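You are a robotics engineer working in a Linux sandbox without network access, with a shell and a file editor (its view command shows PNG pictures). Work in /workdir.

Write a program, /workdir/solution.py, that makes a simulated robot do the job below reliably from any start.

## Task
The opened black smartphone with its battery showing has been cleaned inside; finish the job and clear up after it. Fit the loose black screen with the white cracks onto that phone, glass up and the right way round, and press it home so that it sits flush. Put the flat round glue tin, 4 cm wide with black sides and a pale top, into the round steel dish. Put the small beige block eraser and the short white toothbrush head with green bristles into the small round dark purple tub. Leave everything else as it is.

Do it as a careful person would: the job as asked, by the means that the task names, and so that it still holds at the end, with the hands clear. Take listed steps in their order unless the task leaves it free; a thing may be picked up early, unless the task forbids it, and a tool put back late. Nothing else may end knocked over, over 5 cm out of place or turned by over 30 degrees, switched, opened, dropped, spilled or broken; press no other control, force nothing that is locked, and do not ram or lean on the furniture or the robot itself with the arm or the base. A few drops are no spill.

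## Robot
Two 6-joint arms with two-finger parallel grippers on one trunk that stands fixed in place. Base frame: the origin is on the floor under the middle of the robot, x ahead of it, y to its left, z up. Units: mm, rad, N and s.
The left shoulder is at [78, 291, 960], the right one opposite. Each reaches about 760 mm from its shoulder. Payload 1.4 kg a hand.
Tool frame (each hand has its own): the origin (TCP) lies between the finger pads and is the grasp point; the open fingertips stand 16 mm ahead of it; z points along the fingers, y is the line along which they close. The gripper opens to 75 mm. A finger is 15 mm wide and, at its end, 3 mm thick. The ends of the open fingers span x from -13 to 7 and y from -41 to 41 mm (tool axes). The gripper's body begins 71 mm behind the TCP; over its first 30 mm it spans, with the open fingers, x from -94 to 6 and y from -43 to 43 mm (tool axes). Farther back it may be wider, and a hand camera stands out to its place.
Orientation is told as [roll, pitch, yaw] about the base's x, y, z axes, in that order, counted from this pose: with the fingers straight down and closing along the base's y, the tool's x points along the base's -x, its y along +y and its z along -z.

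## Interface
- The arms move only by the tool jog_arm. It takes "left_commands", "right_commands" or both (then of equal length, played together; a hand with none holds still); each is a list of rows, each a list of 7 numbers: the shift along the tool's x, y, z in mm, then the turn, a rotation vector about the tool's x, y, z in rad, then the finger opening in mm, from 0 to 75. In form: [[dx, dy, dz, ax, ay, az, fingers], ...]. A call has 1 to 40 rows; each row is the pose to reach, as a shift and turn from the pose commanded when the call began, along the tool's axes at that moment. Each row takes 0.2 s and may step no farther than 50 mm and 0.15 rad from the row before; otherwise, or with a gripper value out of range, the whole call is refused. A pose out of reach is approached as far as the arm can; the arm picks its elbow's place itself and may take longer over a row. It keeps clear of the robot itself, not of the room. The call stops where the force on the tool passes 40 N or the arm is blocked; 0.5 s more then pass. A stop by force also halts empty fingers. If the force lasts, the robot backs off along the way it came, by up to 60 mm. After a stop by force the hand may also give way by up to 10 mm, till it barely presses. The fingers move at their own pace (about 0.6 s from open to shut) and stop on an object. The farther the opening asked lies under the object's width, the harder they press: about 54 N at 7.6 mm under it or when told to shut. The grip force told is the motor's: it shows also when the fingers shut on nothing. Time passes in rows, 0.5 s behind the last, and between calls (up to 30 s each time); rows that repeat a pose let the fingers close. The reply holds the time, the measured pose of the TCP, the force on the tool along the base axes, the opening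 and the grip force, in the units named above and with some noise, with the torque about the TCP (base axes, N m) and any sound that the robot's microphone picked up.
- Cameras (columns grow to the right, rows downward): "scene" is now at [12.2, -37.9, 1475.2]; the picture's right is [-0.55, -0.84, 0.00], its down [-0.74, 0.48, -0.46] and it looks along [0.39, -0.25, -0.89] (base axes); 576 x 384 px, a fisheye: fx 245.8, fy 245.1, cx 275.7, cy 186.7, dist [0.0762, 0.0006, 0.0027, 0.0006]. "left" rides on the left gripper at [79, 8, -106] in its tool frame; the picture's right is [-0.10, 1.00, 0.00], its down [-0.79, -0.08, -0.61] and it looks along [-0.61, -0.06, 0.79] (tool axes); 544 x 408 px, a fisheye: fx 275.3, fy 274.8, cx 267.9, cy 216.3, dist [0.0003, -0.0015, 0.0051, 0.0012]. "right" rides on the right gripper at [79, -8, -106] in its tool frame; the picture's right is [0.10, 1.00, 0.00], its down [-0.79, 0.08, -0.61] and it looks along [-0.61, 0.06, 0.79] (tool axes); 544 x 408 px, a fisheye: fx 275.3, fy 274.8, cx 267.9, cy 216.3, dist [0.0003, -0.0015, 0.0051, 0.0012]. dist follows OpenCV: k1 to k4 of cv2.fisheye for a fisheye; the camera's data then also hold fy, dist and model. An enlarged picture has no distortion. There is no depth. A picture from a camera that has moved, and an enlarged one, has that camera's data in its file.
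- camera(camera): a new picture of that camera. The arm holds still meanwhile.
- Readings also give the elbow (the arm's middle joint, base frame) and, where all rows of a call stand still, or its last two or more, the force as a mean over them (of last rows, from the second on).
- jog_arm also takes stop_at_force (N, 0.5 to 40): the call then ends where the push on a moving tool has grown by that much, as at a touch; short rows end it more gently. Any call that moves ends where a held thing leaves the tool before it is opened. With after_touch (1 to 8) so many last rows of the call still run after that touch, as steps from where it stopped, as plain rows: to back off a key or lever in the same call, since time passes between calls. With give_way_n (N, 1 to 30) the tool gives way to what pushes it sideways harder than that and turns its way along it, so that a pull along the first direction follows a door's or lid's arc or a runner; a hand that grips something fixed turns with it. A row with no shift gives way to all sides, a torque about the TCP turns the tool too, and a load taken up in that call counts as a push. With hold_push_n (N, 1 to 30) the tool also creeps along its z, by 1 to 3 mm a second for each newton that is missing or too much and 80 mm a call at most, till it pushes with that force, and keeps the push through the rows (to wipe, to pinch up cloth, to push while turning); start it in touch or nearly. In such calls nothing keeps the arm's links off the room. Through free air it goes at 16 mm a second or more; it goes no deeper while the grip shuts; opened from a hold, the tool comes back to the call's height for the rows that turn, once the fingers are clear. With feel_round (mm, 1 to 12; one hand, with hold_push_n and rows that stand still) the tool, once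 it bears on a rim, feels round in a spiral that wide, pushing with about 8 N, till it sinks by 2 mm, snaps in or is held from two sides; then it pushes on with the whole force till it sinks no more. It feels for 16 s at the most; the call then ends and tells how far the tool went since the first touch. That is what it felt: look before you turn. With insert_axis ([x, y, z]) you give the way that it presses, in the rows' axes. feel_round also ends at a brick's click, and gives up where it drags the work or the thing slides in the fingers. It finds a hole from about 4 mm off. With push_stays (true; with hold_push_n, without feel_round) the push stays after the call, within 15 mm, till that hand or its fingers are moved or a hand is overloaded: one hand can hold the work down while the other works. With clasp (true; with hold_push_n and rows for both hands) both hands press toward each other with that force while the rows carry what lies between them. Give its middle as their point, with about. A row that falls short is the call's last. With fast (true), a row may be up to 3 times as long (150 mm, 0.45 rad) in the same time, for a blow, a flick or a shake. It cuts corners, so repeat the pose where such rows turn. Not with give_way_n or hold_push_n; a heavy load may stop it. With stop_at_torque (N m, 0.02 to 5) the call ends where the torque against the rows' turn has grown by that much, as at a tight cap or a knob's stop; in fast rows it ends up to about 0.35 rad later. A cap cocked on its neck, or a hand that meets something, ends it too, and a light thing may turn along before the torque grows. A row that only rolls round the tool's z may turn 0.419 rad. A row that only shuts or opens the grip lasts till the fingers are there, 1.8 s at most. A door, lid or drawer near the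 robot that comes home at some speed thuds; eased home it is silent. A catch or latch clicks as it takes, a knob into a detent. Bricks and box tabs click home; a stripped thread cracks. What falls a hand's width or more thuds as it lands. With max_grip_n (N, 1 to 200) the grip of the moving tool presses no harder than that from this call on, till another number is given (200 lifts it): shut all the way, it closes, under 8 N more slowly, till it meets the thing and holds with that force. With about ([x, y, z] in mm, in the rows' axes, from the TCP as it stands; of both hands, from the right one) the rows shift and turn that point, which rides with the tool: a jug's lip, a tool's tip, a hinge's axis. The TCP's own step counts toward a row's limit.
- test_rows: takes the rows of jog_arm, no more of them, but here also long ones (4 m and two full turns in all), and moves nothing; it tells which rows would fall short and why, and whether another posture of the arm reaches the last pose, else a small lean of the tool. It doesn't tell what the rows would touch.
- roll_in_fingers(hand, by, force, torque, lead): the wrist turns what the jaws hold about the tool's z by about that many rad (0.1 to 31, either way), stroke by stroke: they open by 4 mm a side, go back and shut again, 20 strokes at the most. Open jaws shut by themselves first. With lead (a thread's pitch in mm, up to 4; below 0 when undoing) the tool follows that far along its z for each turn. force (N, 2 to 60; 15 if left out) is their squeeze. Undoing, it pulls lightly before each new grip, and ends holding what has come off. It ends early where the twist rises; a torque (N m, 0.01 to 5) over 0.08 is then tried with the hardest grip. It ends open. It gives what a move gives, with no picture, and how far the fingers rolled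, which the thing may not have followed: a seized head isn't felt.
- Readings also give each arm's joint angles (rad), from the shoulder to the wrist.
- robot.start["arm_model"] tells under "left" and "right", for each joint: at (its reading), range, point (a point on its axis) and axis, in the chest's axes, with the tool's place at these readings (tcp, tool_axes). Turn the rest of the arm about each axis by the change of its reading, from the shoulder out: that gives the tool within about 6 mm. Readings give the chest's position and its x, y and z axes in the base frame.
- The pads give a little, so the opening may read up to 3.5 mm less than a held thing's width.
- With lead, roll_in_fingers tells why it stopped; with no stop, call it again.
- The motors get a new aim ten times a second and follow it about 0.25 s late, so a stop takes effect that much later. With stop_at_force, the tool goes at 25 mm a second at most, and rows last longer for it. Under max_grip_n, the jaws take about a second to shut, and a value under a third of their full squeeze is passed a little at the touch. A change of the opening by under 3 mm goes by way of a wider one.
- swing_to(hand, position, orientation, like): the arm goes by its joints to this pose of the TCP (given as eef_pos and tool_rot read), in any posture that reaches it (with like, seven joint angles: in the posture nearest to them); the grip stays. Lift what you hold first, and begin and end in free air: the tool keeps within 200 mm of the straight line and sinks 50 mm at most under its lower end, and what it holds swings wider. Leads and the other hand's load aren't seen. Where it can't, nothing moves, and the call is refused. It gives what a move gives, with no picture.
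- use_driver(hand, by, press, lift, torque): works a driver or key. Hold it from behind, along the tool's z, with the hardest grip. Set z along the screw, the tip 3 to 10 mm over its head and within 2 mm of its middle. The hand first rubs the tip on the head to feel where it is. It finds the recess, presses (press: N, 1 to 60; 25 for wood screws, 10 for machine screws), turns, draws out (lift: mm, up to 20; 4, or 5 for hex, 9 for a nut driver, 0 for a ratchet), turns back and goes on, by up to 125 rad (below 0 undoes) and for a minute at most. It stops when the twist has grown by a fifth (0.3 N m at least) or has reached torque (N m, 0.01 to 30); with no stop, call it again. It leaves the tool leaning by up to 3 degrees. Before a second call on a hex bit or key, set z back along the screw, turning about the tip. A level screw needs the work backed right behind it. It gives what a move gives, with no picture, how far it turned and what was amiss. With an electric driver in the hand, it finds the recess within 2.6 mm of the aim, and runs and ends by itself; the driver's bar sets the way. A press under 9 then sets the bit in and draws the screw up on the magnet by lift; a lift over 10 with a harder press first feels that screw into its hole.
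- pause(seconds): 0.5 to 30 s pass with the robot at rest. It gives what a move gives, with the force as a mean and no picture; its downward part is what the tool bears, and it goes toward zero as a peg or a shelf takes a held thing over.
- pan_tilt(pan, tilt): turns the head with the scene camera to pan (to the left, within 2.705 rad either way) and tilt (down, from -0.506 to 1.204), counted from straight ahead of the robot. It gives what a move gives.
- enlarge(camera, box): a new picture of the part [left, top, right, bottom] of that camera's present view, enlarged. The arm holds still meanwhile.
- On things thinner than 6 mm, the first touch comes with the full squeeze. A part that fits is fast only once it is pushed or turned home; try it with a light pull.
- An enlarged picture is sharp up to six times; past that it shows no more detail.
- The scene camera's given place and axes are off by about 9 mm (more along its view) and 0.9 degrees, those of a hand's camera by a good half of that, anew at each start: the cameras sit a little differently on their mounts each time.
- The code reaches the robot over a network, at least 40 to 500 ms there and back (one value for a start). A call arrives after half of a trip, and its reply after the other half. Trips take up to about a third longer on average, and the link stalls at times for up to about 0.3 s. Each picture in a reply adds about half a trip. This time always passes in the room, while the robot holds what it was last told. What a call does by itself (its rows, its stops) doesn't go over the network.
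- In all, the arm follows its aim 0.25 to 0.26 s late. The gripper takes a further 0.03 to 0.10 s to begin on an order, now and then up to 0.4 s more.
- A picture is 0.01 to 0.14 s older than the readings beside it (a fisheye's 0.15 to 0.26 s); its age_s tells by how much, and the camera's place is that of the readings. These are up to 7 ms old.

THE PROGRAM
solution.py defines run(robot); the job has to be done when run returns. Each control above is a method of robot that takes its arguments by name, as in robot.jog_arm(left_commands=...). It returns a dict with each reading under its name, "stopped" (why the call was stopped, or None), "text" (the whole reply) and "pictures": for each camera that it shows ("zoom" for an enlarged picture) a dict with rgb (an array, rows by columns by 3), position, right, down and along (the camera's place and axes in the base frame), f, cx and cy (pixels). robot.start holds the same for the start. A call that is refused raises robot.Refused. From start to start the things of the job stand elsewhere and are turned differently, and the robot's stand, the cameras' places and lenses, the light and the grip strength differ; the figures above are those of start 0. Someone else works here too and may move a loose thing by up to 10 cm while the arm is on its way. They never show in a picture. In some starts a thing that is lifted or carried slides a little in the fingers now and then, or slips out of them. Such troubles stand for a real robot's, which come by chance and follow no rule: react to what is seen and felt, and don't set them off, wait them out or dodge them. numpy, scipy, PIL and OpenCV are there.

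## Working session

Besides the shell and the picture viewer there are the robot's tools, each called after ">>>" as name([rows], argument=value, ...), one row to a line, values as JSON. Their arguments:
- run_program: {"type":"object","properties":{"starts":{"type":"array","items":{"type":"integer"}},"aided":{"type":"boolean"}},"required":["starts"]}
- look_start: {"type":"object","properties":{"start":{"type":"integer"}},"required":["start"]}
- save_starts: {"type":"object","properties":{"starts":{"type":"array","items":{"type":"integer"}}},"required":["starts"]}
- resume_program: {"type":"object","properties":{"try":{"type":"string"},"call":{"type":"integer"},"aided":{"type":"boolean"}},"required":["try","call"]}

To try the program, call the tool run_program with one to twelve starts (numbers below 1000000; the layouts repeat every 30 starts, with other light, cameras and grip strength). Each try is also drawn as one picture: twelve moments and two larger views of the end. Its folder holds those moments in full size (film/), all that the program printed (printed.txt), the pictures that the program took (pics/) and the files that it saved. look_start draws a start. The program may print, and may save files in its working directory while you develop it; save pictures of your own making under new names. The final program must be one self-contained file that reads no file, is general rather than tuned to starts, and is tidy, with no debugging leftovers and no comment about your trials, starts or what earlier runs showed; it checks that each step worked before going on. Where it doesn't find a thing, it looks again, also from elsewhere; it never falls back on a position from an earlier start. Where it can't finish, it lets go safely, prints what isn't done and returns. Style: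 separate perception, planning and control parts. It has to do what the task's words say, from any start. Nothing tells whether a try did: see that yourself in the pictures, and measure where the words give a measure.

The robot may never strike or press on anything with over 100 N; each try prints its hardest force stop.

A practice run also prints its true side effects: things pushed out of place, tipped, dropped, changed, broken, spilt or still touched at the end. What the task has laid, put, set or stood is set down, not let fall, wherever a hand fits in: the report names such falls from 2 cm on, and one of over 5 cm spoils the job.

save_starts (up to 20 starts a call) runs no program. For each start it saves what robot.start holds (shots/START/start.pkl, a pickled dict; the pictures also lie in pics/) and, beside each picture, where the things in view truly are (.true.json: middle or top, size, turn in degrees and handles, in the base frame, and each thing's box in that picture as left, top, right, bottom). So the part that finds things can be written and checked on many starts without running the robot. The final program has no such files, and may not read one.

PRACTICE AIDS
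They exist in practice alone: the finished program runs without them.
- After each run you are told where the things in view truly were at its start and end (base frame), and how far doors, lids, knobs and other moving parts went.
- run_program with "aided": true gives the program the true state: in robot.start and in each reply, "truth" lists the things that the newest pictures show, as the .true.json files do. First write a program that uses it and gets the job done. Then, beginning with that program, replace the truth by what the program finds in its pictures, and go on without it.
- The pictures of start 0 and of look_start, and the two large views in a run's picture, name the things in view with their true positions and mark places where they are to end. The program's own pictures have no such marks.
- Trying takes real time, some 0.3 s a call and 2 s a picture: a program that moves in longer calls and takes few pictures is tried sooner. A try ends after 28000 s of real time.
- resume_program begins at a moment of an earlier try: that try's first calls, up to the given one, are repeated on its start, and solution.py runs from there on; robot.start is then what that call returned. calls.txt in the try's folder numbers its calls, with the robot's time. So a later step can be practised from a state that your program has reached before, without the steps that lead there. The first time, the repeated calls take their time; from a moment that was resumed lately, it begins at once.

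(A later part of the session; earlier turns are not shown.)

>>> run_program(starts=[95,96,97,98,99,100])

```text
start 95: the program ran to its end; ended at 525 s after 245 calls; force stops 0; side effects: none; picture: runs/054_start95/film.png
truly, at the start (base frame, mm): cracked phone middle [459.0, 6.0, 766.0], turned -93.0 degrees; UV glue tin middle [465.0, 145.0, 768.0], turned -90.0 degrees; screw dish top [658.0, 85.0, 784.0], turned -90.0 degrees; screw tub middle [390.0, 135.0, 779.0], turned 178.0 degrees; toothbrush head middle [523.0, 144.0, 769.0], turned -43.0 degrees; cracked screen middle [383.0, 10.0, 765.0], turned -92.0 degrees; abrasive pad middle [408.0, -313.0, 767.0], turned -91.0 degrees; data plug middle [391.0, -281.0, 768.0], turned 165.0 degrees; tape wad middle [391.0, 342.0, 761.0], turned -90.0 degrees; back film middle [469.0, -296.0, 766.0], turned -90.0 degrees; backlight panel middle [476.0, 275.0, 761.0], turned -177.0 degrees; phone battery middle [458.0, -4.0, 766.0], turned -93.0 degrees; charging port flex middle [534.0, 166.0, 766.0], turned -118.0 degrees; steel tweezers arm middle [463.0, -258.0, 767.0], turned to 3.0 degrees (shut 3.0, open 0.0); steel tweezers middle [469.0, -256.0, 764.0], turned 16.0 degrees; flux syringe plunger middle [437.0, -240.0, 766.0], slid to 0.0 (shut 0.0, open 19.0)
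truly, at the end (base frame, mm): cracked phone middle [457.0, 5.0, 766.0], turned -93.0 degrees; UV glue tin middle [642.0, 85.0, 790.0], turned -155.0 degrees; screw dish top [658.0, 85.0, 784.0], turned -90.0 degrees; rubber eraser middle [384.0, 137.0, 771.0], turned -87.0 degrees; screw tub middle [390.0, 135.0, 779.0], turned 179.0 degrees; toothbrush head middle [391.0, 140.0, 784.0], turned -32.0 degrees; data plug middle [391.0, -281.0, 768.0], turned 165.0 degrees; abrasive pad middle [408.0, -313.0, 767.0], turned -91.0 degrees; laminator lid middle [486.0, 502.0, 861.0], turned to -0.0 degrees (shut 0.0, open 100.0); contact strip middle [388.0, 329.0, 760.0], turned -90.0 degrees; glue crumb middle [397.0, -219.0, 764.0], turned -90.0 degrees; contact strip middle [394.0, 327.0, 760.0], turned -90.0 degrees; tape wad middle [391.0, 342.0, 761.0], turned -90.0 degrees; flux syringe plunger middle [437.0, -240.0, 766.0], slid to 0.0 (shut 0.0, open 19.0); steel tweezers arm middle [463.0, -258.0, 767.0], turned to 3.0 degrees (shut 3.0, open 0.0); steel tweezers middle [469.0, -256.0, 764.0], turned 16.0 degrees
truly, parts that move: steel tweezers arm turns from 3 (shut) to 0 (open) degrees: 3 at the start, 3 to 3 on the way, 3 at the end; flux syringe plunger slides from 0 (shut) to 19 (open) mm: 0 at the start, 0 to 0 on the way, 0 at the end; laminator power switch turns from -12 (shut) to 12 (open) degrees: -12 at the start, -12 to -12 on the way, -12 at the end; laminator lid turns from 0 (shut) to 100 (open) degrees: -0 at the start, -0 to -0 on the way, -0 at the end; laminator start button slides from 0 (shut) to 2 (open) mm: -0 at the start, -0 to -0 on the way, -0 at the end; black tweezers arm turns from 3 (shut) to 0 (open) degrees: 3 at the start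, 3 to 3 on the way, 3 at the end; glue syringe plunger slides from 0 (shut) to 19 (open) mm: 0 at the start, 0 to 0 on the way, 0 at the end
Starting over: stopped in row 3 (right hand): the held thing left the tool; the commanded pose is now the measured one
Starting over: stopped in row 5 (right hand): the held thing left the tool; the commanded pose is now the measured one
The job is done.

start 96: the program ran to its end; ended at 281 s after 145 calls; force stops 0; side effects: none; picture: runs/054_start96/film.png
truly, at the start (base frame, mm): cracked phone middle [459.0, -44.0, 766.0], turned -93.0 degrees; UV glue tin middle [465.0, 95.0, 768.0], turned -90.0 degrees; screw dish top [658.0, 35.0, 784.0], turned -90.0 degrees; rubber eraser middle [581.0, -55.0, 773.0], turned -90.0 degrees; screw tub middle [397.0, 84.0, 779.0], turned 178.0 degrees; toothbrush head middle [523.0, 94.0, 769.0], turned -43.0 degrees; steel spatula middle [408.0, -204.0, 765.0], turned 54.0 degrees; cracked screen middle [383.0, -40.0, 765.0], turned -92.0 degrees; black tweezers arm middle [446.0, -199.0, 767.0], turned to 3.0 degrees (shut 3.0, open 0.0); black tweezers middle [453.0, -195.0, 764.0], turned 29.0 degrees; glue crumb middle [397.0, -269.0, 764.0], turned -90.0 degrees; tape wad middle [391.0, 292.0, 761.0], turned -90.0 degrees; glue syringe plunger middle [467.0, -208.0, 766.0], slid to 0.0 (shut 0.0, open 19.0); phone battery middle [458.0, -54.0, 766.0], turned -93.0 degrees; glue syringe middle [499.0, -189.0, 766.0], turned -150.0 degrees; backlight panel middle [476.0, 225.0, 761.0], turned -177.0 degrees
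truly, at the end (base frame, mm): cracked phone middle [459.0, -44.0, 766.0], turned -93.0 degrees; UV glue tin middle [641.0, 39.0, 790.0], turned -122.0 degrees; screw dish top [658.0, 35.0, 784.0], turned -90.0 degrees; rubber eraser middle [395.0, 83.0, 771.0], turned -65.0 degrees; screw tub middle [397.0, 84.0, 779.0], turned 178.0 degrees; toothbrush head middle [397.0, 91.0, 782.0], turned -34.0 degrees; laminator lid middle [486.0, 452.0, 861.0], turned to -0.0 degrees (shut 0.0, open 100.0); tape wad middle [391.0, 292.0, 761.0], turned -90.0 degrees; contact strip middle [388.0, 279.0, 760.0], turned -90.0 degrees; data plug middle [391.0, -331.0, 768.0], turned 165.0 degrees; contact strip middle [394.0, 277.0, 760.0], turned -90.0 degrees; glue crumb middle [397.0, -269.0, 764.0], turned -90.0 degrees; abrasive pad middle [408.0, -363.0, 767.0], turned -91.0 degrees; flux syringe plunger middle [437.0, -290.0, 766.0], slid to 0.0 (shut 0.0, open 19.0); steel spatula middle [408.0, -204.0, 765.0], turned 54.0 degrees; vacuum laminator middle [485.0, 452.0, 806.0], turned -90.0 degrees
truly, parts that move: black tweezers arm turns from 3 (shut) to 0 (open) degrees: 3 at the start, 3 to 3 on the way, 3 at the end; glue syringe plunger slides from 0 (shut) to 19 (open) mm: 0 at the start, 0 to 0 on the way, 0 at the end; flux syringe plunger slides from 0 (shut) to 19 (open) mm: 0 at the start, 0 to 0 on the way, 0 at the end; laminator power switch turns from -12 (shut) to 12 (open) degrees: -12 at the start, -12 to -12 on the way, -12 at the end; laminator lid turns from 0 (shut) to 100 (open) degrees: -0 at the start, -0 to -0 on the way, -0 at the end; laminator start button slides from 0 (shut) to 2 (open) mm: -0 at the start, -0 to -0 on the way, -0 at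 the end; steel tweezers arm turns from 3 (shut) to 0 (open) degrees: 3 at the start, 3 to 3 on the way, 3 at the end
The job is done.

start 97: the program ran to its end; ended at 285 s after 137 calls; force stops 0; side effects: none; picture: runs/054_start97/film.png
truly, at the start (base frame, mm): cracked phone middle [459.0, -94.0, 766.0], turned -93.0 degrees; UV glue tin middle [458.0, 25.0, 768.0], turned 180.0 degrees; screw dish top [658.0, -15.0, 784.0], turned -90.0 degrees; rubber eraser middle [581.0, -105.0, 773.0], turned -90.0 degrees; screw tub middle [390.0, 49.0, 780.0], turned -90.0 degrees; toothbrush head middle [523.0, 44.0, 769.0], turned -43.0 degrees; cracked screen middle [383.0, -90.0, 765.0], turned -92.0 degrees; phone battery middle [458.0, -104.0, 766.0], turned -93.0 degrees; tape wad middle [391.0, 242.0, 761.0], turned -90.0 degrees; steel spatula middle [408.0, -254.0, 765.0], turned 54.0 degrees; backlight panel middle [476.0, 175.0, 761.0], turned -177.0 degrees; black tweezers arm middle [446.0, -249.0, 767.0], turned to 3.0 degrees (shut 3.0, open 0.0); black tweezers middle [453.0, -245.0, 764.0], turned 29.0 degrees; glue syringe plunger middle [467.0, -257.0, 766.0], slid to 0.0 (shut 0.0, open 19.0); charging port flex middle [534.0, 66.0, 766.0], turned -118.0 degrees; glue syringe middle [499.0, -239.0, 766.0], turned -150.0 degrees
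truly, at the end (base frame, mm): cracked phone middle [459.0, -94.0, 766.0], turned -93.0 degrees; UV glue tin middle [648.0, -20.0, 790.0], turned 97.0 degrees; screw dish top [658.0, -15.0, 784.0], turned -90.0 degrees; rubber eraser middle [389.0, 48.0, 773.0], turned -62.0 degrees; screw tub middle [390.0, 49.0, 780.0], turned -90.0 degrees; toothbrush head middle [386.0, 55.0, 784.0], turned -44.0 degrees; laminator lid middle [486.0, 402.0, 861.0], turned to -0.0 degrees (shut 0.0, open 100.0); glue crumb middle [397.0, -319.0, 764.0], turned -90.0 degrees; vacuum laminator middle [485.0, 402.0, 806.0], turned -90.0 degrees; tape wad middle [391.0, 242.0, 761.0], turned -90.0 degrees; data plug middle [391.0, -380.0, 768.0], turned 165.0 degrees; contact strip middle [388.0, 229.0, 760.0], turned -90.0 degrees; steel spatula middle [408.0, -254.0, 765.0], turned 54.0 degrees; contact strip middle [393.0, 227.0, 760.0], turned -90.0 degrees; flux syringe plunger middle [437.0, -340.0, 766.0], slid to 0.0 (shut 0.0, open 19.0); abrasive pad middle [408.0, -413.0, 767.0], turned -91.0 degrees
truly, parts that move: black tweezers arm turns from 3 (shut) to 0 (open) degrees: 3 at the start, 3 to 3 on the way, 3 at the end; glue syringe plunger slides from 0 (shut) to 19 (open) mm: 0 at the start, 0 to 0 on the way, 0 at the end; laminator power switch turns from -12 (shut) to 12 (open) degrees: -12 at the start, -12 to -12 on the way, -12 at the end; laminator lid turns from 0 (shut) to 100 (open) degrees: -0 at the start, -0 to -0 on the way, -0 at the end; laminator start button slides from 0 (shut) to 2 (open) mm: -0 at the start, -0 to -0 on the way, -0 at the end; flux syringe plunger slides from 0 (shut) to 19 (open) mm: 0 at the start, 0 to 0 on the way, 0 at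 the end; three key slides from 0 (shut) to 1 (open) mm: -0 at the start, -0 to -0 on the way, -0 at the end
The job is done.

start 98: the program ran to its end; ended at 316 s after 156 calls; force stops 0; side effects: none; picture: runs/054_start98/film.png
truly, at the start (base frame, mm): cracked phone middle [409.0, -44.0, 766.0], turned -93.0 degrees; UV glue tin middle [400.0, 86.0, 768.0], turned 99.0 degrees; screw dish top [608.0, 35.0, 784.0], turned -90.0 degrees; rubber eraser middle [531.0, -55.0, 773.0], turned -90.0 degrees; screw tub middle [327.0, 90.0, 781.0], turned 1.0 degrees; toothbrush head middle [473.0, 94.0, 769.0], turned -43.0 degrees; backlight panel middle [426.0, 225.0, 761.0], turned -177.0 degrees; tape wad middle [341.0, 292.0, 761.0], turned -90.0 degrees; charging port flex middle [484.0, 116.0, 766.0], turned -118.0 degrees; abrasive pad middle [358.0, -363.0, 767.0], turned -91.0 degrees; data plug middle [341.0, -330.0, 768.0], turned 165.0 degrees; cracked screen middle [333.0, -40.0, 765.0], turned -92.0 degrees; phone battery middle [408.0, -54.0, 766.0], turned -93.0 degrees; round pry pick middle [513.0, 38.0, 764.0], turned -90.0 degrees; laminator power switch middle [297.0, 425.0, 809.0], turned to -12.0 degrees (shut -12.0, open 12.0); camera bezel middle [497.0, 4.0, 764.0], turned -90.0 degrees
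truly, at the end (base frame, mm): cracked phone middle [409.0, -44.0, 766.0], turned -93.0 degrees; UV glue tin middle [590.0, 42.0, 790.0], turned 117.0 degrees; screw dish top [608.0, 35.0, 784.0], turned -90.0 degrees; rubber eraser middle [330.0, 90.0, 773.0], turned -116.0 degrees; screw tub middle [327.0, 90.0, 781.0], turned 0.0 degrees; toothbrush head middle [323.0, 94.0, 784.0], turned -39.0 degrees; laminator lid middle [436.0, 452.0, 861.0], turned to -0.0 degrees (shut 0.0, open 100.0); tape wad middle [341.0, 292.0, 761.0], turned -90.0 degrees; contact strip middle [338.0, 279.0, 760.0], turned -90.0 degrees; contact strip middle [343.0, 277.0, 760.0], turned -90.0 degrees; vacuum laminator middle [435.0, 452.0, 806.0], turned -90.0 degrees; spray pump middle [635.0, 277.0, 924.0], slid to -0.0 (shut 0.0, open 6.0); data plug middle [341.0, -330.0, 768.0], turned 165.0 degrees; glue crumb middle [347.0, -269.0, 764.0], turned -90.0 degrees; abrasive pad middle [358.0, -363.0, 767.0], turned -91.0 degrees; flux syringe plunger middle [387.0, -290.0, 766.0], slid to 0.0 (shut 0.0, open 19.0)
truly, parts that move: laminator power switch turns from -12 (shut) to 12 (open) degrees: -12 at the start, -12 to -12 on the way, -12 at the end; flux syringe plunger slides from 0 (shut) to 19 (open) mm: 0 at the start, 0 to 0 on the way, 0 at the end; steel tweezers arm turns from 3 (shut) to 0 (open) degrees: 3 at the start, 3 to 3 on the way, 3 at the end; laminator lid turns from 0 (shut) to 100 (open) degrees: -0 at the start, -0 to -0 on the way, -0 at the end; laminator start button slides from 0 (shut) to 2 (open) mm: -0 at the start, -0 to -0 on the way, -0 at the end; spray pump slides from 0 (shut) to 6 (open) mm: -0 at the start, -0 to -0 on the way, -0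 at the end; black tweezers arm turns from 3 (shut) to 0 (open) degrees: 3 at the start, 3 to 3 on the way, 3 at the end; glue syringe plunger slides from 0 (shut) to 19 (open) mm: 0 at the start, 0 to 0 on the way, 0 at the end
Starting over: the brush has moved
The job is done.

start 99: the program ran to its end; ended at 298 s after 145 calls; force stops 0; side effects: none; picture: runs/054_start99/film.png
truly, at the start (base frame, mm): cracked phone middle [409.0, -44.0, 766.0], turned -93.0 degrees; UV glue tin middle [415.0, 95.0, 768.0], turned -90.0 degrees; screw dish top [608.0, 35.0, 784.0], turned -90.0 degrees; rubber eraser middle [531.0, -55.0, 773.0], turned -90.0 degrees; screw tub middle [331.0, 95.0, 781.0], turned -109.0 degrees; toothbrush head middle [473.0, 94.0, 769.0], turned -43.0 degrees; cracked screen middle [333.0, -40.0, 765.0], turned -92.0 degrees; steel spatula middle [358.0, -204.0, 765.0], turned 54.0 degrees; phone battery middle [408.0, -54.0, 766.0], turned -93.0 degrees; black tweezers arm middle [396.0, -199.0, 767.0], turned to 3.0 degrees (shut 3.0, open 0.0); black tweezers middle [403.0, -195.0, 764.0], turned 29.0 degrees; glue syringe plunger middle [417.0, -207.0, 766.0], slid to 0.0 (shut 0.0, open 19.0); glue syringe middle [449.0, -189.0, 766.0], turned -150.0 degrees; backlight panel middle [426.0, 225.0, 761.0], turned -177.0 degrees; glue crumb middle [347.0, -269.0, 764.0], turned -90.0 degrees; tape wad middle [341.0, 292.0, 761.0], turned -90.0 degrees
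truly, at the end (base frame, mm): cracked phone middle [410.0, -44.0, 766.0], turned -93.0 degrees; UV glue tin middle [590.0, 24.0, 790.0], turned -106.0 degrees; screw dish top [608.0, 35.0, 784.0], turned -90.0 degrees; rubber eraser middle [332.0, 93.0, 773.0], turned -60.0 degrees; screw tub middle [331.0, 94.0, 781.0], turned -109.0 degrees; toothbrush head middle [332.0, 95.0, 790.0], turned -37.0 degrees; laminator lid middle [436.0, 452.0, 861.0], turned to -0.0 degrees (shut 0.0, open 100.0); data plug middle [341.0, -330.0, 768.0], turned 165.0 degrees; tape wad middle [341.0, 292.0, 761.0], turned -90.0 degrees; contact strip middle [338.0, 279.0, 760.0], turned -90.0 degrees; glue crumb middle [347.0, -269.0, 764.0], turned -90.0 degrees; contact strip middle [343.0, 277.0, 760.0], turned -90.0 degrees; abrasive pad middle [358.0, -363.0, 767.0], turned -91.0 degrees; flux syringe plunger middle [387.0, -290.0, 766.0], slid to 0.0 (shut 0.0, open 19.0); spray pump middle [635.0, 277.0, 924.0], slid to -0.0 (shut 0.0, open 6.0); vacuum laminator middle [435.0, 452.0, 806.0], turned -90.0 degrees
truly, parts that move: black tweezers arm turns from 3 (shut) to 0 (open) degrees: 3 at the start, 3 to 3 on the way, 3 at the end; glue syringe plunger slides from 0 (shut) to 19 (open) mm: 0 at the start, 0 to 0 on the way, 0 at the end; flux syringe plunger slides from 0 (shut) to 19 (open) mm: 0 at the start, 0 to 0 on the way, 0 at the end; laminator lid turns from 0 (shut) to 100 (open) degrees: -0 at the start, -0 to -0 on the way, -0 at the end; laminator power switch turns from -12 (shut) to 12 (open) degrees: -12 at the start, -12 to -12 on the way, -12 at the end; laminator start button slides from 0 (shut) to 2 (open) mm: -0 at the start, -0 to -0 on the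 way, -0 at the end; spray pump slides from 0 (shut) to 6 (open) mm: -0 at the start, -0 to -0 on the way, -0 at the end
The job is done.

start 100: the program ran to its end; ended at 339 s after 148 calls; force stops 0; side effects: none; picture: runs/054_start100/film.png
truly, at the start (base frame, mm): cracked phone middle [459.0, -94.0, 766.0], turned -93.0 degrees; UV glue tin middle [465.0, 45.0, 768.0], turned -90.0 degrees; screw dish top [658.0, -15.0, 784.0], turned -90.0 degrees; rubber eraser middle [581.0, -105.0, 773.0], turned -90.0 degrees; screw tub middle [380.0, 44.0, 781.0], turned -8.0 degrees; toothbrush head middle [523.0, 44.0, 769.0], turned -43.0 degrees; cracked screen middle [383.0, -90.0, 765.0], turned -92.0 degrees; steel spatula middle [408.0, -254.0, 765.0], turned 54.0 degrees; tape wad middle [391.0, 242.0, 761.0], turned -90.0 degrees; phone battery middle [458.0, -104.0, 766.0], turned -93.0 degrees; black tweezers arm middle [446.0, -249.0, 767.0], turned to 3.0 degrees (shut 3.0, open 0.0); black tweezers middle [453.0, -245.0, 764.0], turned 29.0 degrees; backlight panel middle [476.0, 175.0, 761.0], turned -177.0 degrees; glue syringe middle [499.0, -239.0, 766.0], turned -150.0 degrees; charging port flex middle [534.0, 66.0, 766.0], turned -118.0 degrees; flux syringe plunger middle [437.0, -340.0, 766.0], slid to 0.0 (shut 0.0, open 19.0)
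truly, at the end (base frame, mm): cracked phone middle [459.0, -94.0, 766.0], turned -93.0 degrees; UV glue tin middle [640.0, -22.0, 790.0], turned -104.0 degrees; screw dish top [658.0, -15.0, 784.0], turned -90.0 degrees; rubber eraser middle [382.0, 45.0, 773.0], turned -60.0 degrees; screw tub middle [380.0, 44.0, 781.0], turned -8.0 degrees; toothbrush head middle [378.0, 43.0, 784.0], turned -39.0 degrees; laminator lid middle [486.0, 402.0, 861.0], turned to -0.0 degrees (shut 0.0, open 100.0); vacuum laminator middle [485.0, 402.0, 806.0], turned -90.0 degrees; tape wad middle [391.0, 242.0, 761.0], turned -90.0 degrees; contact strip middle [388.0, 229.0, 760.0], turned -90.0 degrees; contact strip middle [394.0, 227.0, 760.0], turned -90.0 degrees; glue crumb middle [397.0, -319.0, 764.0], turned -90.0 degrees; data plug middle [391.0, -381.0, 768.0], turned 165.0 degrees; steel spatula middle [408.0, -254.0, 765.0], turned 54.0 degrees; flux syringe plunger middle [437.0, -340.0, 766.0], slid to 0.0 (shut 0.0, open 19.0); abrasive pad middle [408.0, -413.0, 767.0], turned -91.0 degrees
truly, parts that move: black tweezers arm turns from 3 (shut) to 0 (open) degrees: 3 at the start, 3 to 3 on the way, 3 at the end; flux syringe plunger slides from 0 (shut) to 19 (open) mm: 0 at the start, 0 to 0 on the way, 0 at the end; laminator power switch turns from -12 (shut) to 12 (open) degrees: -12 at the start, -12 to -12 on the way, -12 at the end; laminator lid turns from 0 (shut) to 100 (open) degrees: -0 at the start, -0 to -0 on the way, -0 at the end; laminator start button slides from 0 (shut) to 2 (open) mm: -0 at the start, -0 to -0 on the way, -0 at the end; three key slides from 0 (shut) to 1 (open) mm: -0 at the start, -0 to -0 on the way, -0 at the end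; six key slides from 0 (shut) to 1 (open) mm: -0 at the start, -0 to -0 on the way, -0 at the end; nine key slides from 0 (shut) to 1 (open) mm: -0 at the start, -0 to -0 on the way, -0 at the end
The job is done.
```

>>> run_program(starts=[101,102,103,104,105,106])

```text
start 101: the program ran to its end; ended at 341 s after 161 calls; force stops 0; side effects: none; picture: runs/055_start101/film.png
truly, at the start (base frame, mm): cracked phone middle [459.0, -44.0, 766.0], turned -93.0 degrees; UV glue tin middle [465.0, 95.0, 768.0], turned -90.0 degrees; screw dish top [658.0, 35.0, 784.0], turned -90.0 degrees; rubber eraser middle [581.0, -55.0, 773.0], turned -90.0 degrees; screw tub middle [387.0, 94.0, 781.0], turned -91.0 degrees; toothbrush head middle [523.0, 94.0, 769.0], turned -43.0 degrees; data plug middle [391.0, -330.0, 768.0], turned 165.0 degrees; abrasive pad middle [408.0, -363.0, 767.0], turned -91.0 degrees; glue crumb middle [397.0, -269.0, 764.0], turned -90.0 degrees; flux syringe plunger middle [437.0, -290.0, 766.0], slid to 0.0 (shut 0.0, open 19.0); steel tweezers arm middle [463.0, -308.0, 767.0], turned to 3.0 degrees (shut 3.0, open 0.0); steel tweezers middle [469.0, -306.0, 764.0], turned 16.0 degrees; back film middle [469.0, -346.0, 766.0], turned -90.0 degrees; flux syringe middle [474.0, -279.0, 766.0], turned -164.0 degrees; steel spatula middle [408.0, -204.0, 765.0], turned 54.0 degrees; cracked screen middle [383.0, -40.0, 765.0], turned -92.0 degrees
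truly, at the end (base frame, mm): cracked phone middle [460.0, -44.0, 766.0], turned -93.0 degrees; UV glue tin middle [633.0, 41.0, 790.0], turned -157.0 degrees; screw dish top [658.0, 35.0, 784.0], turned -90.0 degrees; rubber eraser middle [388.0, 95.0, 773.0], turned -66.0 degrees; screw tub middle [387.0, 94.0, 781.0], turned -91.0 degrees; toothbrush head middle [385.0, 97.0, 784.0], turned -37.0 degrees; laminator power switch middle [347.0, 425.0, 809.0], turned to -12.0 degrees (shut -12.0, open 12.0); laminator lid middle [486.0, 452.0, 861.0], turned to -0.0 degrees (shut 0.0, open 100.0); data plug middle [391.0, -330.0, 768.0], turned 165.0 degrees; glue crumb middle [397.0, -269.0, 764.0], turned -90.0 degrees; abrasive pad middle [408.0, -363.0, 767.0], turned -91.0 degrees; flux syringe plunger middle [437.0, -290.0, 766.0], slid to 0.0 (shut 0.0, open 19.0); steel spatula middle [408.0, -204.0, 765.0], turned 54.0 degrees; steel tweezers arm middle [463.0, -308.0, 767.0], turned to 3.0 degrees (shut 3.0, open 0.0); steel tweezers middle [469.0, -306.0, 764.0], turned 16.0 degrees; flux syringe middle [474.0, -279.0, 766.0], turned -164.0 degrees
truly, parts that move: flux syringe plunger slides from 0 (shut) to 19 (open) mm: 0 at the start, 0 to 0 on the way, 0 at the end; steel tweezers arm turns from 3 (shut) to 0 (open) degrees: 3 at the start, 3 to 3 on the way, 3 at the end; black tweezers arm turns from 3 (shut) to 0 (open) degrees: 3 at the start, 3 to 3 on the way, 3 at the end; laminator power switch turns from -12 (shut) to 12 (open) degrees: -12 at the start, -12 to -12 on the way, -12 at the end; laminator lid turns from 0 (shut) to 100 (open) degrees: -0 at the start, -0 to -0 on the way, -0 at the end; laminator start button slides from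 0 (shut) to 2 (open) mm: -0 at the start, -0 to -0 on the way, -0 at the end; glue syringe plunger slides from 0 (shut) to 19 (open) mm: 0 at the start, 0 to 0 on the way, 0 at the end
The job is done.

start 102: the program ran to its end; ended at 286 s after 146 calls; force stops 0; side effects: none; picture: runs/055_start102/film.png
truly, at the start (base frame, mm): cracked phone middle [459.0, -44.0, 766.0], turned -93.0 degrees; UV glue tin middle [465.0, 95.0, 768.0], turned -90.0 degrees; screw dish top [658.0, 35.0, 784.0], turned -90.0 degrees; rubber eraser middle [581.0, -55.0, 773.0], turned -90.0 degrees; screw tub middle [385.0, 93.0, 781.0], turned 167.0 degrees; toothbrush head middle [523.0, 94.0, 769.0], turned -43.0 degrees; abrasive pad middle [408.0, -363.0, 767.0], turned -91.0 degrees; data plug middle [391.0, -330.0, 768.0], turned 165.0 degrees; tape wad middle [391.0, 292.0, 761.0], turned -90.0 degrees; backlight panel middle [476.0, 225.0, 761.0], turned -177.0 degrees; cracked screen middle [383.0, -40.0, 765.0], turned -92.0 degrees; glue crumb middle [397.0, -269.0, 764.0], turned -90.0 degrees; back film middle [469.0, -346.0, 766.0], turned -90.0 degrees; flux syringe plunger middle [437.0, -290.0, 766.0], slid to 0.0 (shut 0.0, open 19.0); charging port flex middle [534.0, 116.0, 766.0], turned -118.0 degrees; steel tweezers arm middle [463.0, -308.0, 767.0], turned to 3.0 degrees (shut 3.0, open 0.0)
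truly, at the end (base frame, mm): cracked phone middle [460.0, -44.0, 766.0], turned -93.0 degrees; UV glue tin middle [638.0, 41.0, 790.0], turned -155.0 degrees; screw dish top [658.0, 35.0, 784.0], turned -90.0 degrees; rubber eraser middle [387.0, 93.0, 773.0], turned -66.0 degrees; screw tub middle [386.0, 93.0, 781.0], turned 167.0 degrees; toothbrush head middle [387.0, 99.0, 784.0], turned -41.0 degrees; laminator lid middle [486.0, 452.0, 861.0], turned to -0.0 degrees (shut 0.0, open 100.0); data plug middle [391.0, -330.0, 768.0], turned 165.0 degrees; glue crumb middle [397.0, -269.0, 764.0], turned -90.0 degrees; tape wad middle [391.0, 292.0, 761.0], turned -90.0 degrees; contact strip middle [388.0, 279.0, 760.0], turned -90.0 degrees; contact strip middle [393.0, 277.0, 760.0], turned -90.0 degrees; abrasive pad middle [408.0, -363.0, 767.0], turned -91.0 degrees; flux syringe plunger middle [437.0, -290.0, 766.0], slid to 0.0 (shut 0.0, open 19.0); steel spatula middle [408.0, -204.0, 765.0], turned 54.0 degrees; steel tweezers arm middle [463.0, -308.0, 767.0], turned to 3.0 degrees (shut 3.0, open 0.0)
truly, parts that move: flux syringe plunger slides from 0 (shut) to 19 (open) mm: 0 at the start, 0 to 0 on the way, 0 at the end; steel tweezers arm turns from 3 (shut) to 0 (open) degrees: 3 at the start, 3 to 3 on the way, 3 at the end; laminator power switch turns from -12 (shut) to 12 (open) degrees: -12 at the start, -12 to -12 on the way, -12 at the end; laminator lid turns from 0 (shut) to 100 (open) degrees: -0 at the start, -0 to -0 on the way, -0 at the end; laminator start button slides from 0 (shut) to 2 (open) mm: -0 at the start, -0 to -0 on the way, -0 at the end; black tweezers arm turns from 3 (shut) to 0 (open) degrees: 3 at the start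, 3 to 3 on the way, 3 at the end; glue syringe plunger slides from 0 (shut) to 19 (open) mm: 0 at the start, 0 to 0 on the way, 0 at the end
The job is done.

start 103: the program ran to its end; ended at 304 s after 140 calls; force stops 0; side effects: none; picture: runs/055_start103/film.png
truly, at the start (base frame, mm): cracked phone middle [459.0, -94.0, 766.0], turned -93.0 degrees; UV glue tin middle [460.0, 32.0, 768.0], turned 8.0 degrees; screw dish top [658.0, -15.0, 784.0], turned -90.0 degrees; rubber eraser middle [581.0, -105.0, 773.0], turned -90.0 degrees; screw tub middle [390.0, 49.0, 780.0], turned -90.0 degrees; toothbrush head middle [523.0, 44.0, 769.0], turned -43.0 degrees; cracked screen middle [383.0, -90.0, 765.0], turned -92.0 degrees; tape wad middle [391.0, 242.0, 761.0], turned -90.0 degrees; steel spatula middle [408.0, -254.0, 765.0], turned 54.0 degrees; phone battery middle [458.0, -104.0, 766.0], turned -93.0 degrees; black tweezers arm middle [446.0, -249.0, 767.0], turned to 3.0 degrees (shut 3.0, open 0.0); backlight panel middle [476.0, 175.0, 761.0], turned -177.0 degrees; black tweezers middle [453.0, -245.0, 764.0], turned 29.0 degrees; glue crumb middle [397.0, -319.0, 764.0], turned -90.0 degrees; laminator power switch middle [347.0, 375.0, 809.0], turned to -12.0 degrees (shut -12.0, open 12.0); glue syringe middle [499.0, -239.0, 766.0], turned -150.0 degrees
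truly, at the end (base frame, mm): cracked phone middle [459.0, -94.0, 766.0], turned -93.0 degrees; UV glue tin middle [643.0, -7.0, 790.0], turned 1.0 degrees; screw dish top [658.0, -15.0, 784.0], turned -90.0 degrees; rubber eraser middle [395.0, 52.0, 773.0], turned -45.0 degrees; screw tub middle [390.0, 49.0, 780.0], turned -90.0 degrees; toothbrush head middle [388.0, 47.0, 783.0], turned -41.0 degrees; laminator lid middle [486.0, 402.0, 861.0], turned to -0.0 degrees (shut 0.0, open 100.0); vacuum laminator middle [485.0, 402.0, 806.0], turned -90.0 degrees; glue crumb middle [397.0, -319.0, 764.0], turned -90.0 degrees; tape wad middle [391.0, 242.0, 761.0], turned -90.0 degrees; data plug middle [391.0, -381.0, 768.0], turned 165.0 degrees; steel spatula middle [408.0, -254.0, 765.0], turned 54.0 degrees; contact strip middle [388.0, 229.0, 760.0], turned -90.0 degrees; contact strip middle [394.0, 227.0, 760.0], turned -90.0 degrees; flux syringe plunger middle [437.0, -340.0, 766.0], slid to 0.0 (shut 0.0, open 19.0)
truly, parts that move: black tweezers arm turns from 3 (shut) to 0 (open) degrees: 3 at the start, 3 to 3 on the way, 3 at the end; laminator power switch turns from -12 (shut) to 12 (open) degrees: -12 at the start, -12 to -12 on the way, -12 at the end; flux syringe plunger slides from 0 (shut) to 19 (open) mm: 0 at the start, 0 to 0 on the way, 0 at the end; laminator lid turns from 0 (shut) to 100 (open) degrees: -0 at the start, -0 to -0 on the way, -0 at the end; laminator start button slides from 0 (shut) to 2 (open) mm: -0 at the start, -0 to -0 on the way, -0 at the end; three key slides from 0 (shut) to 1 (open) mm: -0 at the start, -0 to -0 on the way, -0 at the end; six key slides from 0 (shut) to 1 (open) mm: -0 at the start, -0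 to -0 on the way, -0 at the end; glue syringe plunger slides from 0 (shut) to 19 (open) mm: 0 at the start, 0 to 0 on the way, 0 at the end
The job is done.

start 104: the program ran to its end; ended at 292 s after 157 calls; force stops 0; side effects: none; picture: runs/055_start104/film.png
truly, at the start (base frame, mm): cracked phone middle [459.0, -44.0, 766.0], turned -93.0 degrees; UV glue tin middle [465.0, 95.0, 768.0], turned -90.0 degrees; screw dish top [658.0, 35.0, 784.0], turned -90.0 degrees; rubber eraser middle [581.0, -55.0, 773.0], turned -90.0 degrees; screw tub middle [392.0, 86.0, 780.0], turned 85.0 degrees; toothbrush head middle [523.0, 94.0, 769.0], turned -43.0 degrees; tape wad middle [391.0, 292.0, 761.0], turned -90.0 degrees; abrasive pad middle [408.0, -363.0, 767.0], turned -91.0 degrees; data plug middle [391.0, -331.0, 768.0], turned 165.0 degrees; backlight panel middle [476.0, 225.0, 761.0], turned -177.0 degrees; cracked screen middle [383.0, -40.0, 765.0], turned -92.0 degrees; laminator power switch middle [347.0, 425.0, 809.0], turned to -12.0 degrees (shut -12.0, open 12.0); glue crumb middle [397.0, -269.0, 764.0], turned -90.0 degrees; charging port flex middle [534.0, 116.0, 766.0], turned -118.0 degrees; flux syringe plunger middle [437.0, -290.0, 766.0], slid to 0.0 (shut 0.0, open 19.0); back film middle [469.0, -346.0, 766.0], turned -90.0 degrees
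truly, at the end (base frame, mm): cracked phone middle [459.0, -44.0, 766.0], turned -93.0 degrees; UV glue tin middle [635.0, 41.0, 790.0], turned -156.0 degrees; screw dish top [658.0, 35.0, 784.0], turned -90.0 degrees; rubber eraser middle [396.0, 89.0, 773.0], turned -66.0 degrees; screw tub middle [392.0, 86.0, 780.0], turned 85.0 degrees; toothbrush head middle [388.0, 91.0, 783.0], turned -49.0 degrees; laminator lid middle [486.0, 452.0, 861.0], turned to -0.0 degrees (shut 0.0, open 100.0); data plug middle [391.0, -331.0, 768.0], turned 165.0 degrees; glue crumb middle [397.0, -269.0, 764.0], turned -90.0 degrees; tape wad middle [391.0, 292.0, 761.0], turned -90.0 degrees; abrasive pad middle [408.0, -363.0, 767.0], turned -91.0 degrees; contact strip middle [388.0, 279.0, 760.0], turned -90.0 degrees; contact strip middle [394.0, 277.0, 760.0], turned -90.0 degrees; flux syringe plunger middle [437.0, -290.0, 766.0], slid to 0.0 (shut 0.0, open 19.0); steel spatula middle [408.0, -204.0, 765.0], turned 54.0 degrees; steel tweezers arm middle [463.0, -308.0, 767.0], turned to 3.0 degrees (shut 3.0, open 0.0)
truly, parts that move: laminator power switch turns from -12 (shut) to 12 (open) degrees: -12 at the start, -12 to -12 on the way, -12 at the end; flux syringe plunger slides from 0 (shut) to 19 (open) mm: 0 at the start, 0 to 0 on the way, 0 at the end; steel tweezers arm turns from 3 (shut) to 0 (open) degrees: 3 at the start, 3 to 3 on the way, 3 at the end; laminator lid turns from 0 (shut) to 100 (open) degrees: -0 at the start, -0 to -0 on the way, -0 at the end; laminator start button slides from 0 (shut) to 2 (open) mm: -0 at the start, -0 to -0 on the way, -0 at the end; black tweezers arm turns from 3 (shut) to 0 (open) degrees: 3 at the start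, 3 to 3 on the way, 3 at the end; glue syringe plunger slides from 0 (shut) to 19 (open) mm: 0 at the start, 0 to 0 on the way, 0 at the end
The job is done.

start 105: the program ran to its end; ended at 594 s after 288 calls; force stops 0; side effects: none; picture: runs/055_start105/film.png
truly, at the start (base frame, mm): cracked phone middle [459.0, 6.0, 766.0], turned -93.0 degrees; UV glue tin middle [458.0, 146.0, 768.0], turned -3.0 degrees; screw dish top [658.0, 85.0, 784.0], turned -90.0 degrees; rubber eraser middle [581.0, -5.0, 773.0], turned -90.0 degrees; screw tub middle [390.0, 149.0, 780.0], turned -90.0 degrees; toothbrush head middle [523.0, 144.0, 769.0], turned -43.0 degrees; steel spatula middle [408.0, -154.0, 765.0], turned 54.0 degrees; black tweezers arm middle [446.0, -149.0, 767.0], turned to 3.0 degrees (shut 3.0, open 0.0); black tweezers middle [453.0, -145.0, 764.0], turned 29.0 degrees; cracked screen middle [383.0, 10.0, 765.0], turned -92.0 degrees; glue crumb middle [397.0, -219.0, 764.0], turned -90.0 degrees; glue syringe plunger middle [467.0, -158.0, 766.0], slid to 0.0 (shut 0.0, open 19.0); phone battery middle [458.0, -4.0, 766.0], turned -93.0 degrees; flux syringe plunger middle [437.0, -240.0, 766.0], slid to 0.0 (shut 0.0, open 19.0); glue syringe middle [499.0, -139.0, 766.0], turned -150.0 degrees; data plug middle [391.0, -281.0, 768.0], turned 165.0 degrees
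truly, at the end (base frame, mm): cracked phone middle [460.0, 6.0, 766.0], turned -93.0 degrees; UV glue tin middle [641.0, 93.0, 790.0], turned 22.0 degrees; screw dish top [658.0, 85.0, 784.0], turned -90.0 degrees; rubber eraser middle [386.0, 150.0, 773.0], turned -118.0 degrees; screw tub middle [390.0, 149.0, 780.0], turned -90.0 degrees; toothbrush head middle [393.0, 150.0, 786.0], turned -33.0 degrees; laminator lid middle [486.0, 502.0, 861.0], turned to -0.0 degrees (shut 0.0, open 100.0); data plug middle [391.0, -281.0, 768.0], turned 165.0 degrees; contact strip middle [388.0, 329.0, 760.0], turned -90.0 degrees; contact strip middle [394.0, 327.0, 760.0], turned -90.0 degrees; tape wad middle [391.0, 342.0, 761.0], turned -90.0 degrees; abrasive pad middle [408.0, -313.0, 767.0], turned -91.0 degrees; glue crumb middle [397.0, -219.0, 764.0], turned -90.0 degrees; flux syringe plunger middle [437.0, -240.0, 766.0], slid to 0.0 (shut 0.0, open 19.0); film tab middle [447.0, 236.0, 760.0], turned -90.0 degrees; steel tweezers arm middle [463.0, -258.0, 767.0], turned to 3.0 degrees (shut 3.0, open 0.0)
truly, parts that move: black tweezers arm turns from 3 (shut) to 0 (open) degrees: 3 at the start, 3 to 3 on the way, 3 at the end; glue syringe plunger slides from 0 (shut) to 19 (open) mm: 0 at the start, 0 to 0 on the way, 0 at the end; flux syringe plunger slides from 0 (shut) to 19 (open) mm: 0 at the start, 0 to 0 on the way, 0 at the end; laminator power switch turns from -12 (shut) to 12 (open) degrees: -12 at the start, -12 to -12 on the way, -12 at the end; laminator lid turns from 0 (shut) to 100 (open) degrees: -0 at the start, -0 to -0 on the way, -0 at the end; laminator start button slides from 0 (shut) to 2 (open) mm: -0 at the start, -0 to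 -0 on the way, -0 at the end; steel tweezers arm turns from 3 (shut) to 0 (open) degrees: 3 at the start, 3 to 3 on the way, 3 at the end
Starting over: stopped in row 12 (left hand): the held thing left the tool; the commanded pose is now the measured one
Starting over: stopped in row 4 (left hand): the held thing left the tool; the commanded pose is now the measured one
Starting over: the brush has moved
The job is done.

start 106: the program ran to its end; ended at 380 s after 179 calls; force stops 0; side effects: none; picture: runs/055_start106/film.png
truly, at the start (base frame, mm): cracked phone middle [459.0, -94.0, 766.0], turned -93.0 degrees; UV glue tin middle [455.0, 47.0, 768.0], turned -90.0 degrees; screw dish top [658.0, -15.0, 784.0], turned -90.0 degrees; rubber eraser middle [581.0, -105.0, 773.0], turned -90.0 degrees; screw tub middle [387.0, 40.0, 781.0], turned -2.0 degrees; toothbrush head middle [523.0, 44.0, 769.0], turned -43.0 degrees; cracked screen middle [383.0, -90.0, 765.0], turned -92.0 degrees; tape wad middle [391.0, 242.0, 761.0], turned -90.0 degrees; phone battery middle [458.0, -104.0, 766.0], turned -93.0 degrees; steel spatula middle [408.0, -254.0, 765.0], turned 54.0 degrees; black tweezers arm middle [446.0, -249.0, 767.0], turned to 3.0 degrees (shut 3.0, open 0.0); backlight panel middle [476.0, 175.0, 761.0], turned -177.0 degrees; black tweezers middle [453.0, -245.0, 764.0], turned 29.0 degrees; laminator power switch middle [347.0, 375.0, 809.0], turned to -12.0 degrees (shut -12.0, open 12.0); glue syringe plunger middle [467.0, -258.0, 766.0], slid to 0.0 (shut 0.0, open 19.0); glue crumb middle [397.0, -319.0, 764.0], turned -90.0 degrees
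truly, at the end (base frame, mm): cracked phone middle [459.0, -94.0, 766.0], turned -93.0 degrees; UV glue tin middle [646.0, -23.0, 790.0], turned -154.0 degrees; screw dish top [658.0, -15.0, 784.0], turned -90.0 degrees; rubber eraser middle [386.0, 41.0, 773.0], turned -63.0 degrees; screw tub middle [386.0, 41.0, 781.0], turned -2.0 degrees; toothbrush head middle [382.0, 49.0, 784.0], turned -42.0 degrees; laminator lid middle [486.0, 402.0, 861.0], turned to -0.0 degrees (shut 0.0, open 100.0); glue crumb middle [397.0, -319.0, 764.0], turned -90.0 degrees; data plug middle [391.0, -381.0, 768.0], turned 165.0 degrees; steel spatula middle [408.0, -254.0, 765.0], turned 54.0 degrees; vacuum laminator middle [485.0, 402.0, 806.0], turned -90.0 degrees; tape wad middle [391.0, 242.0, 761.0], turned -90.0 degrees; contact strip middle [388.0, 229.0, 760.0], turned -90.0 degrees; flux syringe plunger middle [437.0, -340.0, 766.0], slid to 0.0 (shut 0.0, open 19.0); contact strip middle [394.0, 227.0, 760.0], turned -90.0 degrees; black tweezers arm middle [446.0, -249.0, 767.0], turned to 3.0 degrees (shut 3.0, open 0.0)
truly, parts that move: black tweezers arm turns from 3 (shut) to 0 (open) degrees: 3 at the start, 3 to 3 on the way, 3 at the end; laminator power switch turns from -12 (shut) to 12 (open) degrees: -12 at the start, -12 to -12 on the way, -12 at the end; glue syringe plunger slides from 0 (shut) to 19 (open) mm: 0 at the start, 0 to 0 on the way, 0 at the end; laminator lid turns from 0 (shut) to 100 (open) degrees: -0 at the start, -0 to -0 on the way, -0 at the end; laminator start button slides from 0 (shut) to 2 (open) mm: -0 at the start, -0 to -0 on the way, -0 at the end; flux syringe plunger slides from 0 (shut) to 19 (open) mm: 0 at the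 start, 0 to 0 on the way, 0 at the end; three key slides from 0 (shut) to 1 (open) mm: -0 at the start, -0 to -0 on the way, -0 at the end; six key slides from 0 (shut) to 1 (open) mm: -0 at the start, -0 to -0 on the way, -0 at the end
Starting over: the tin has moved
Starting over: stopped in row 11 (right hand): the held thing left the tool; the commanded pose is now the measured one
The job is done.
```

```bash
cd /workdir && python3 endcheck.py 054 055
```

```text
(no output)
```

View /workdir/v/m.png

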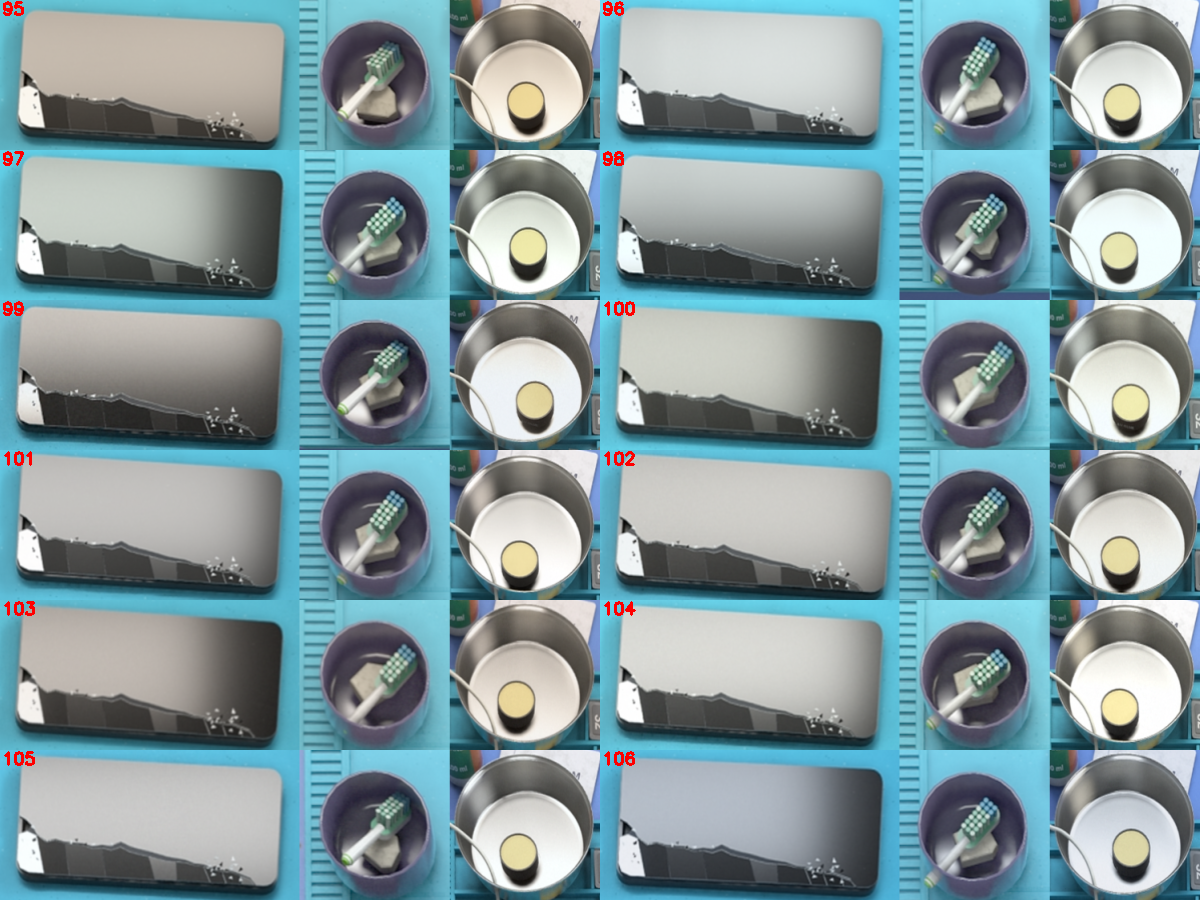

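```bash
cd /workdir && cp solution.py v/final_run054.py
```

```text
(no output)
```

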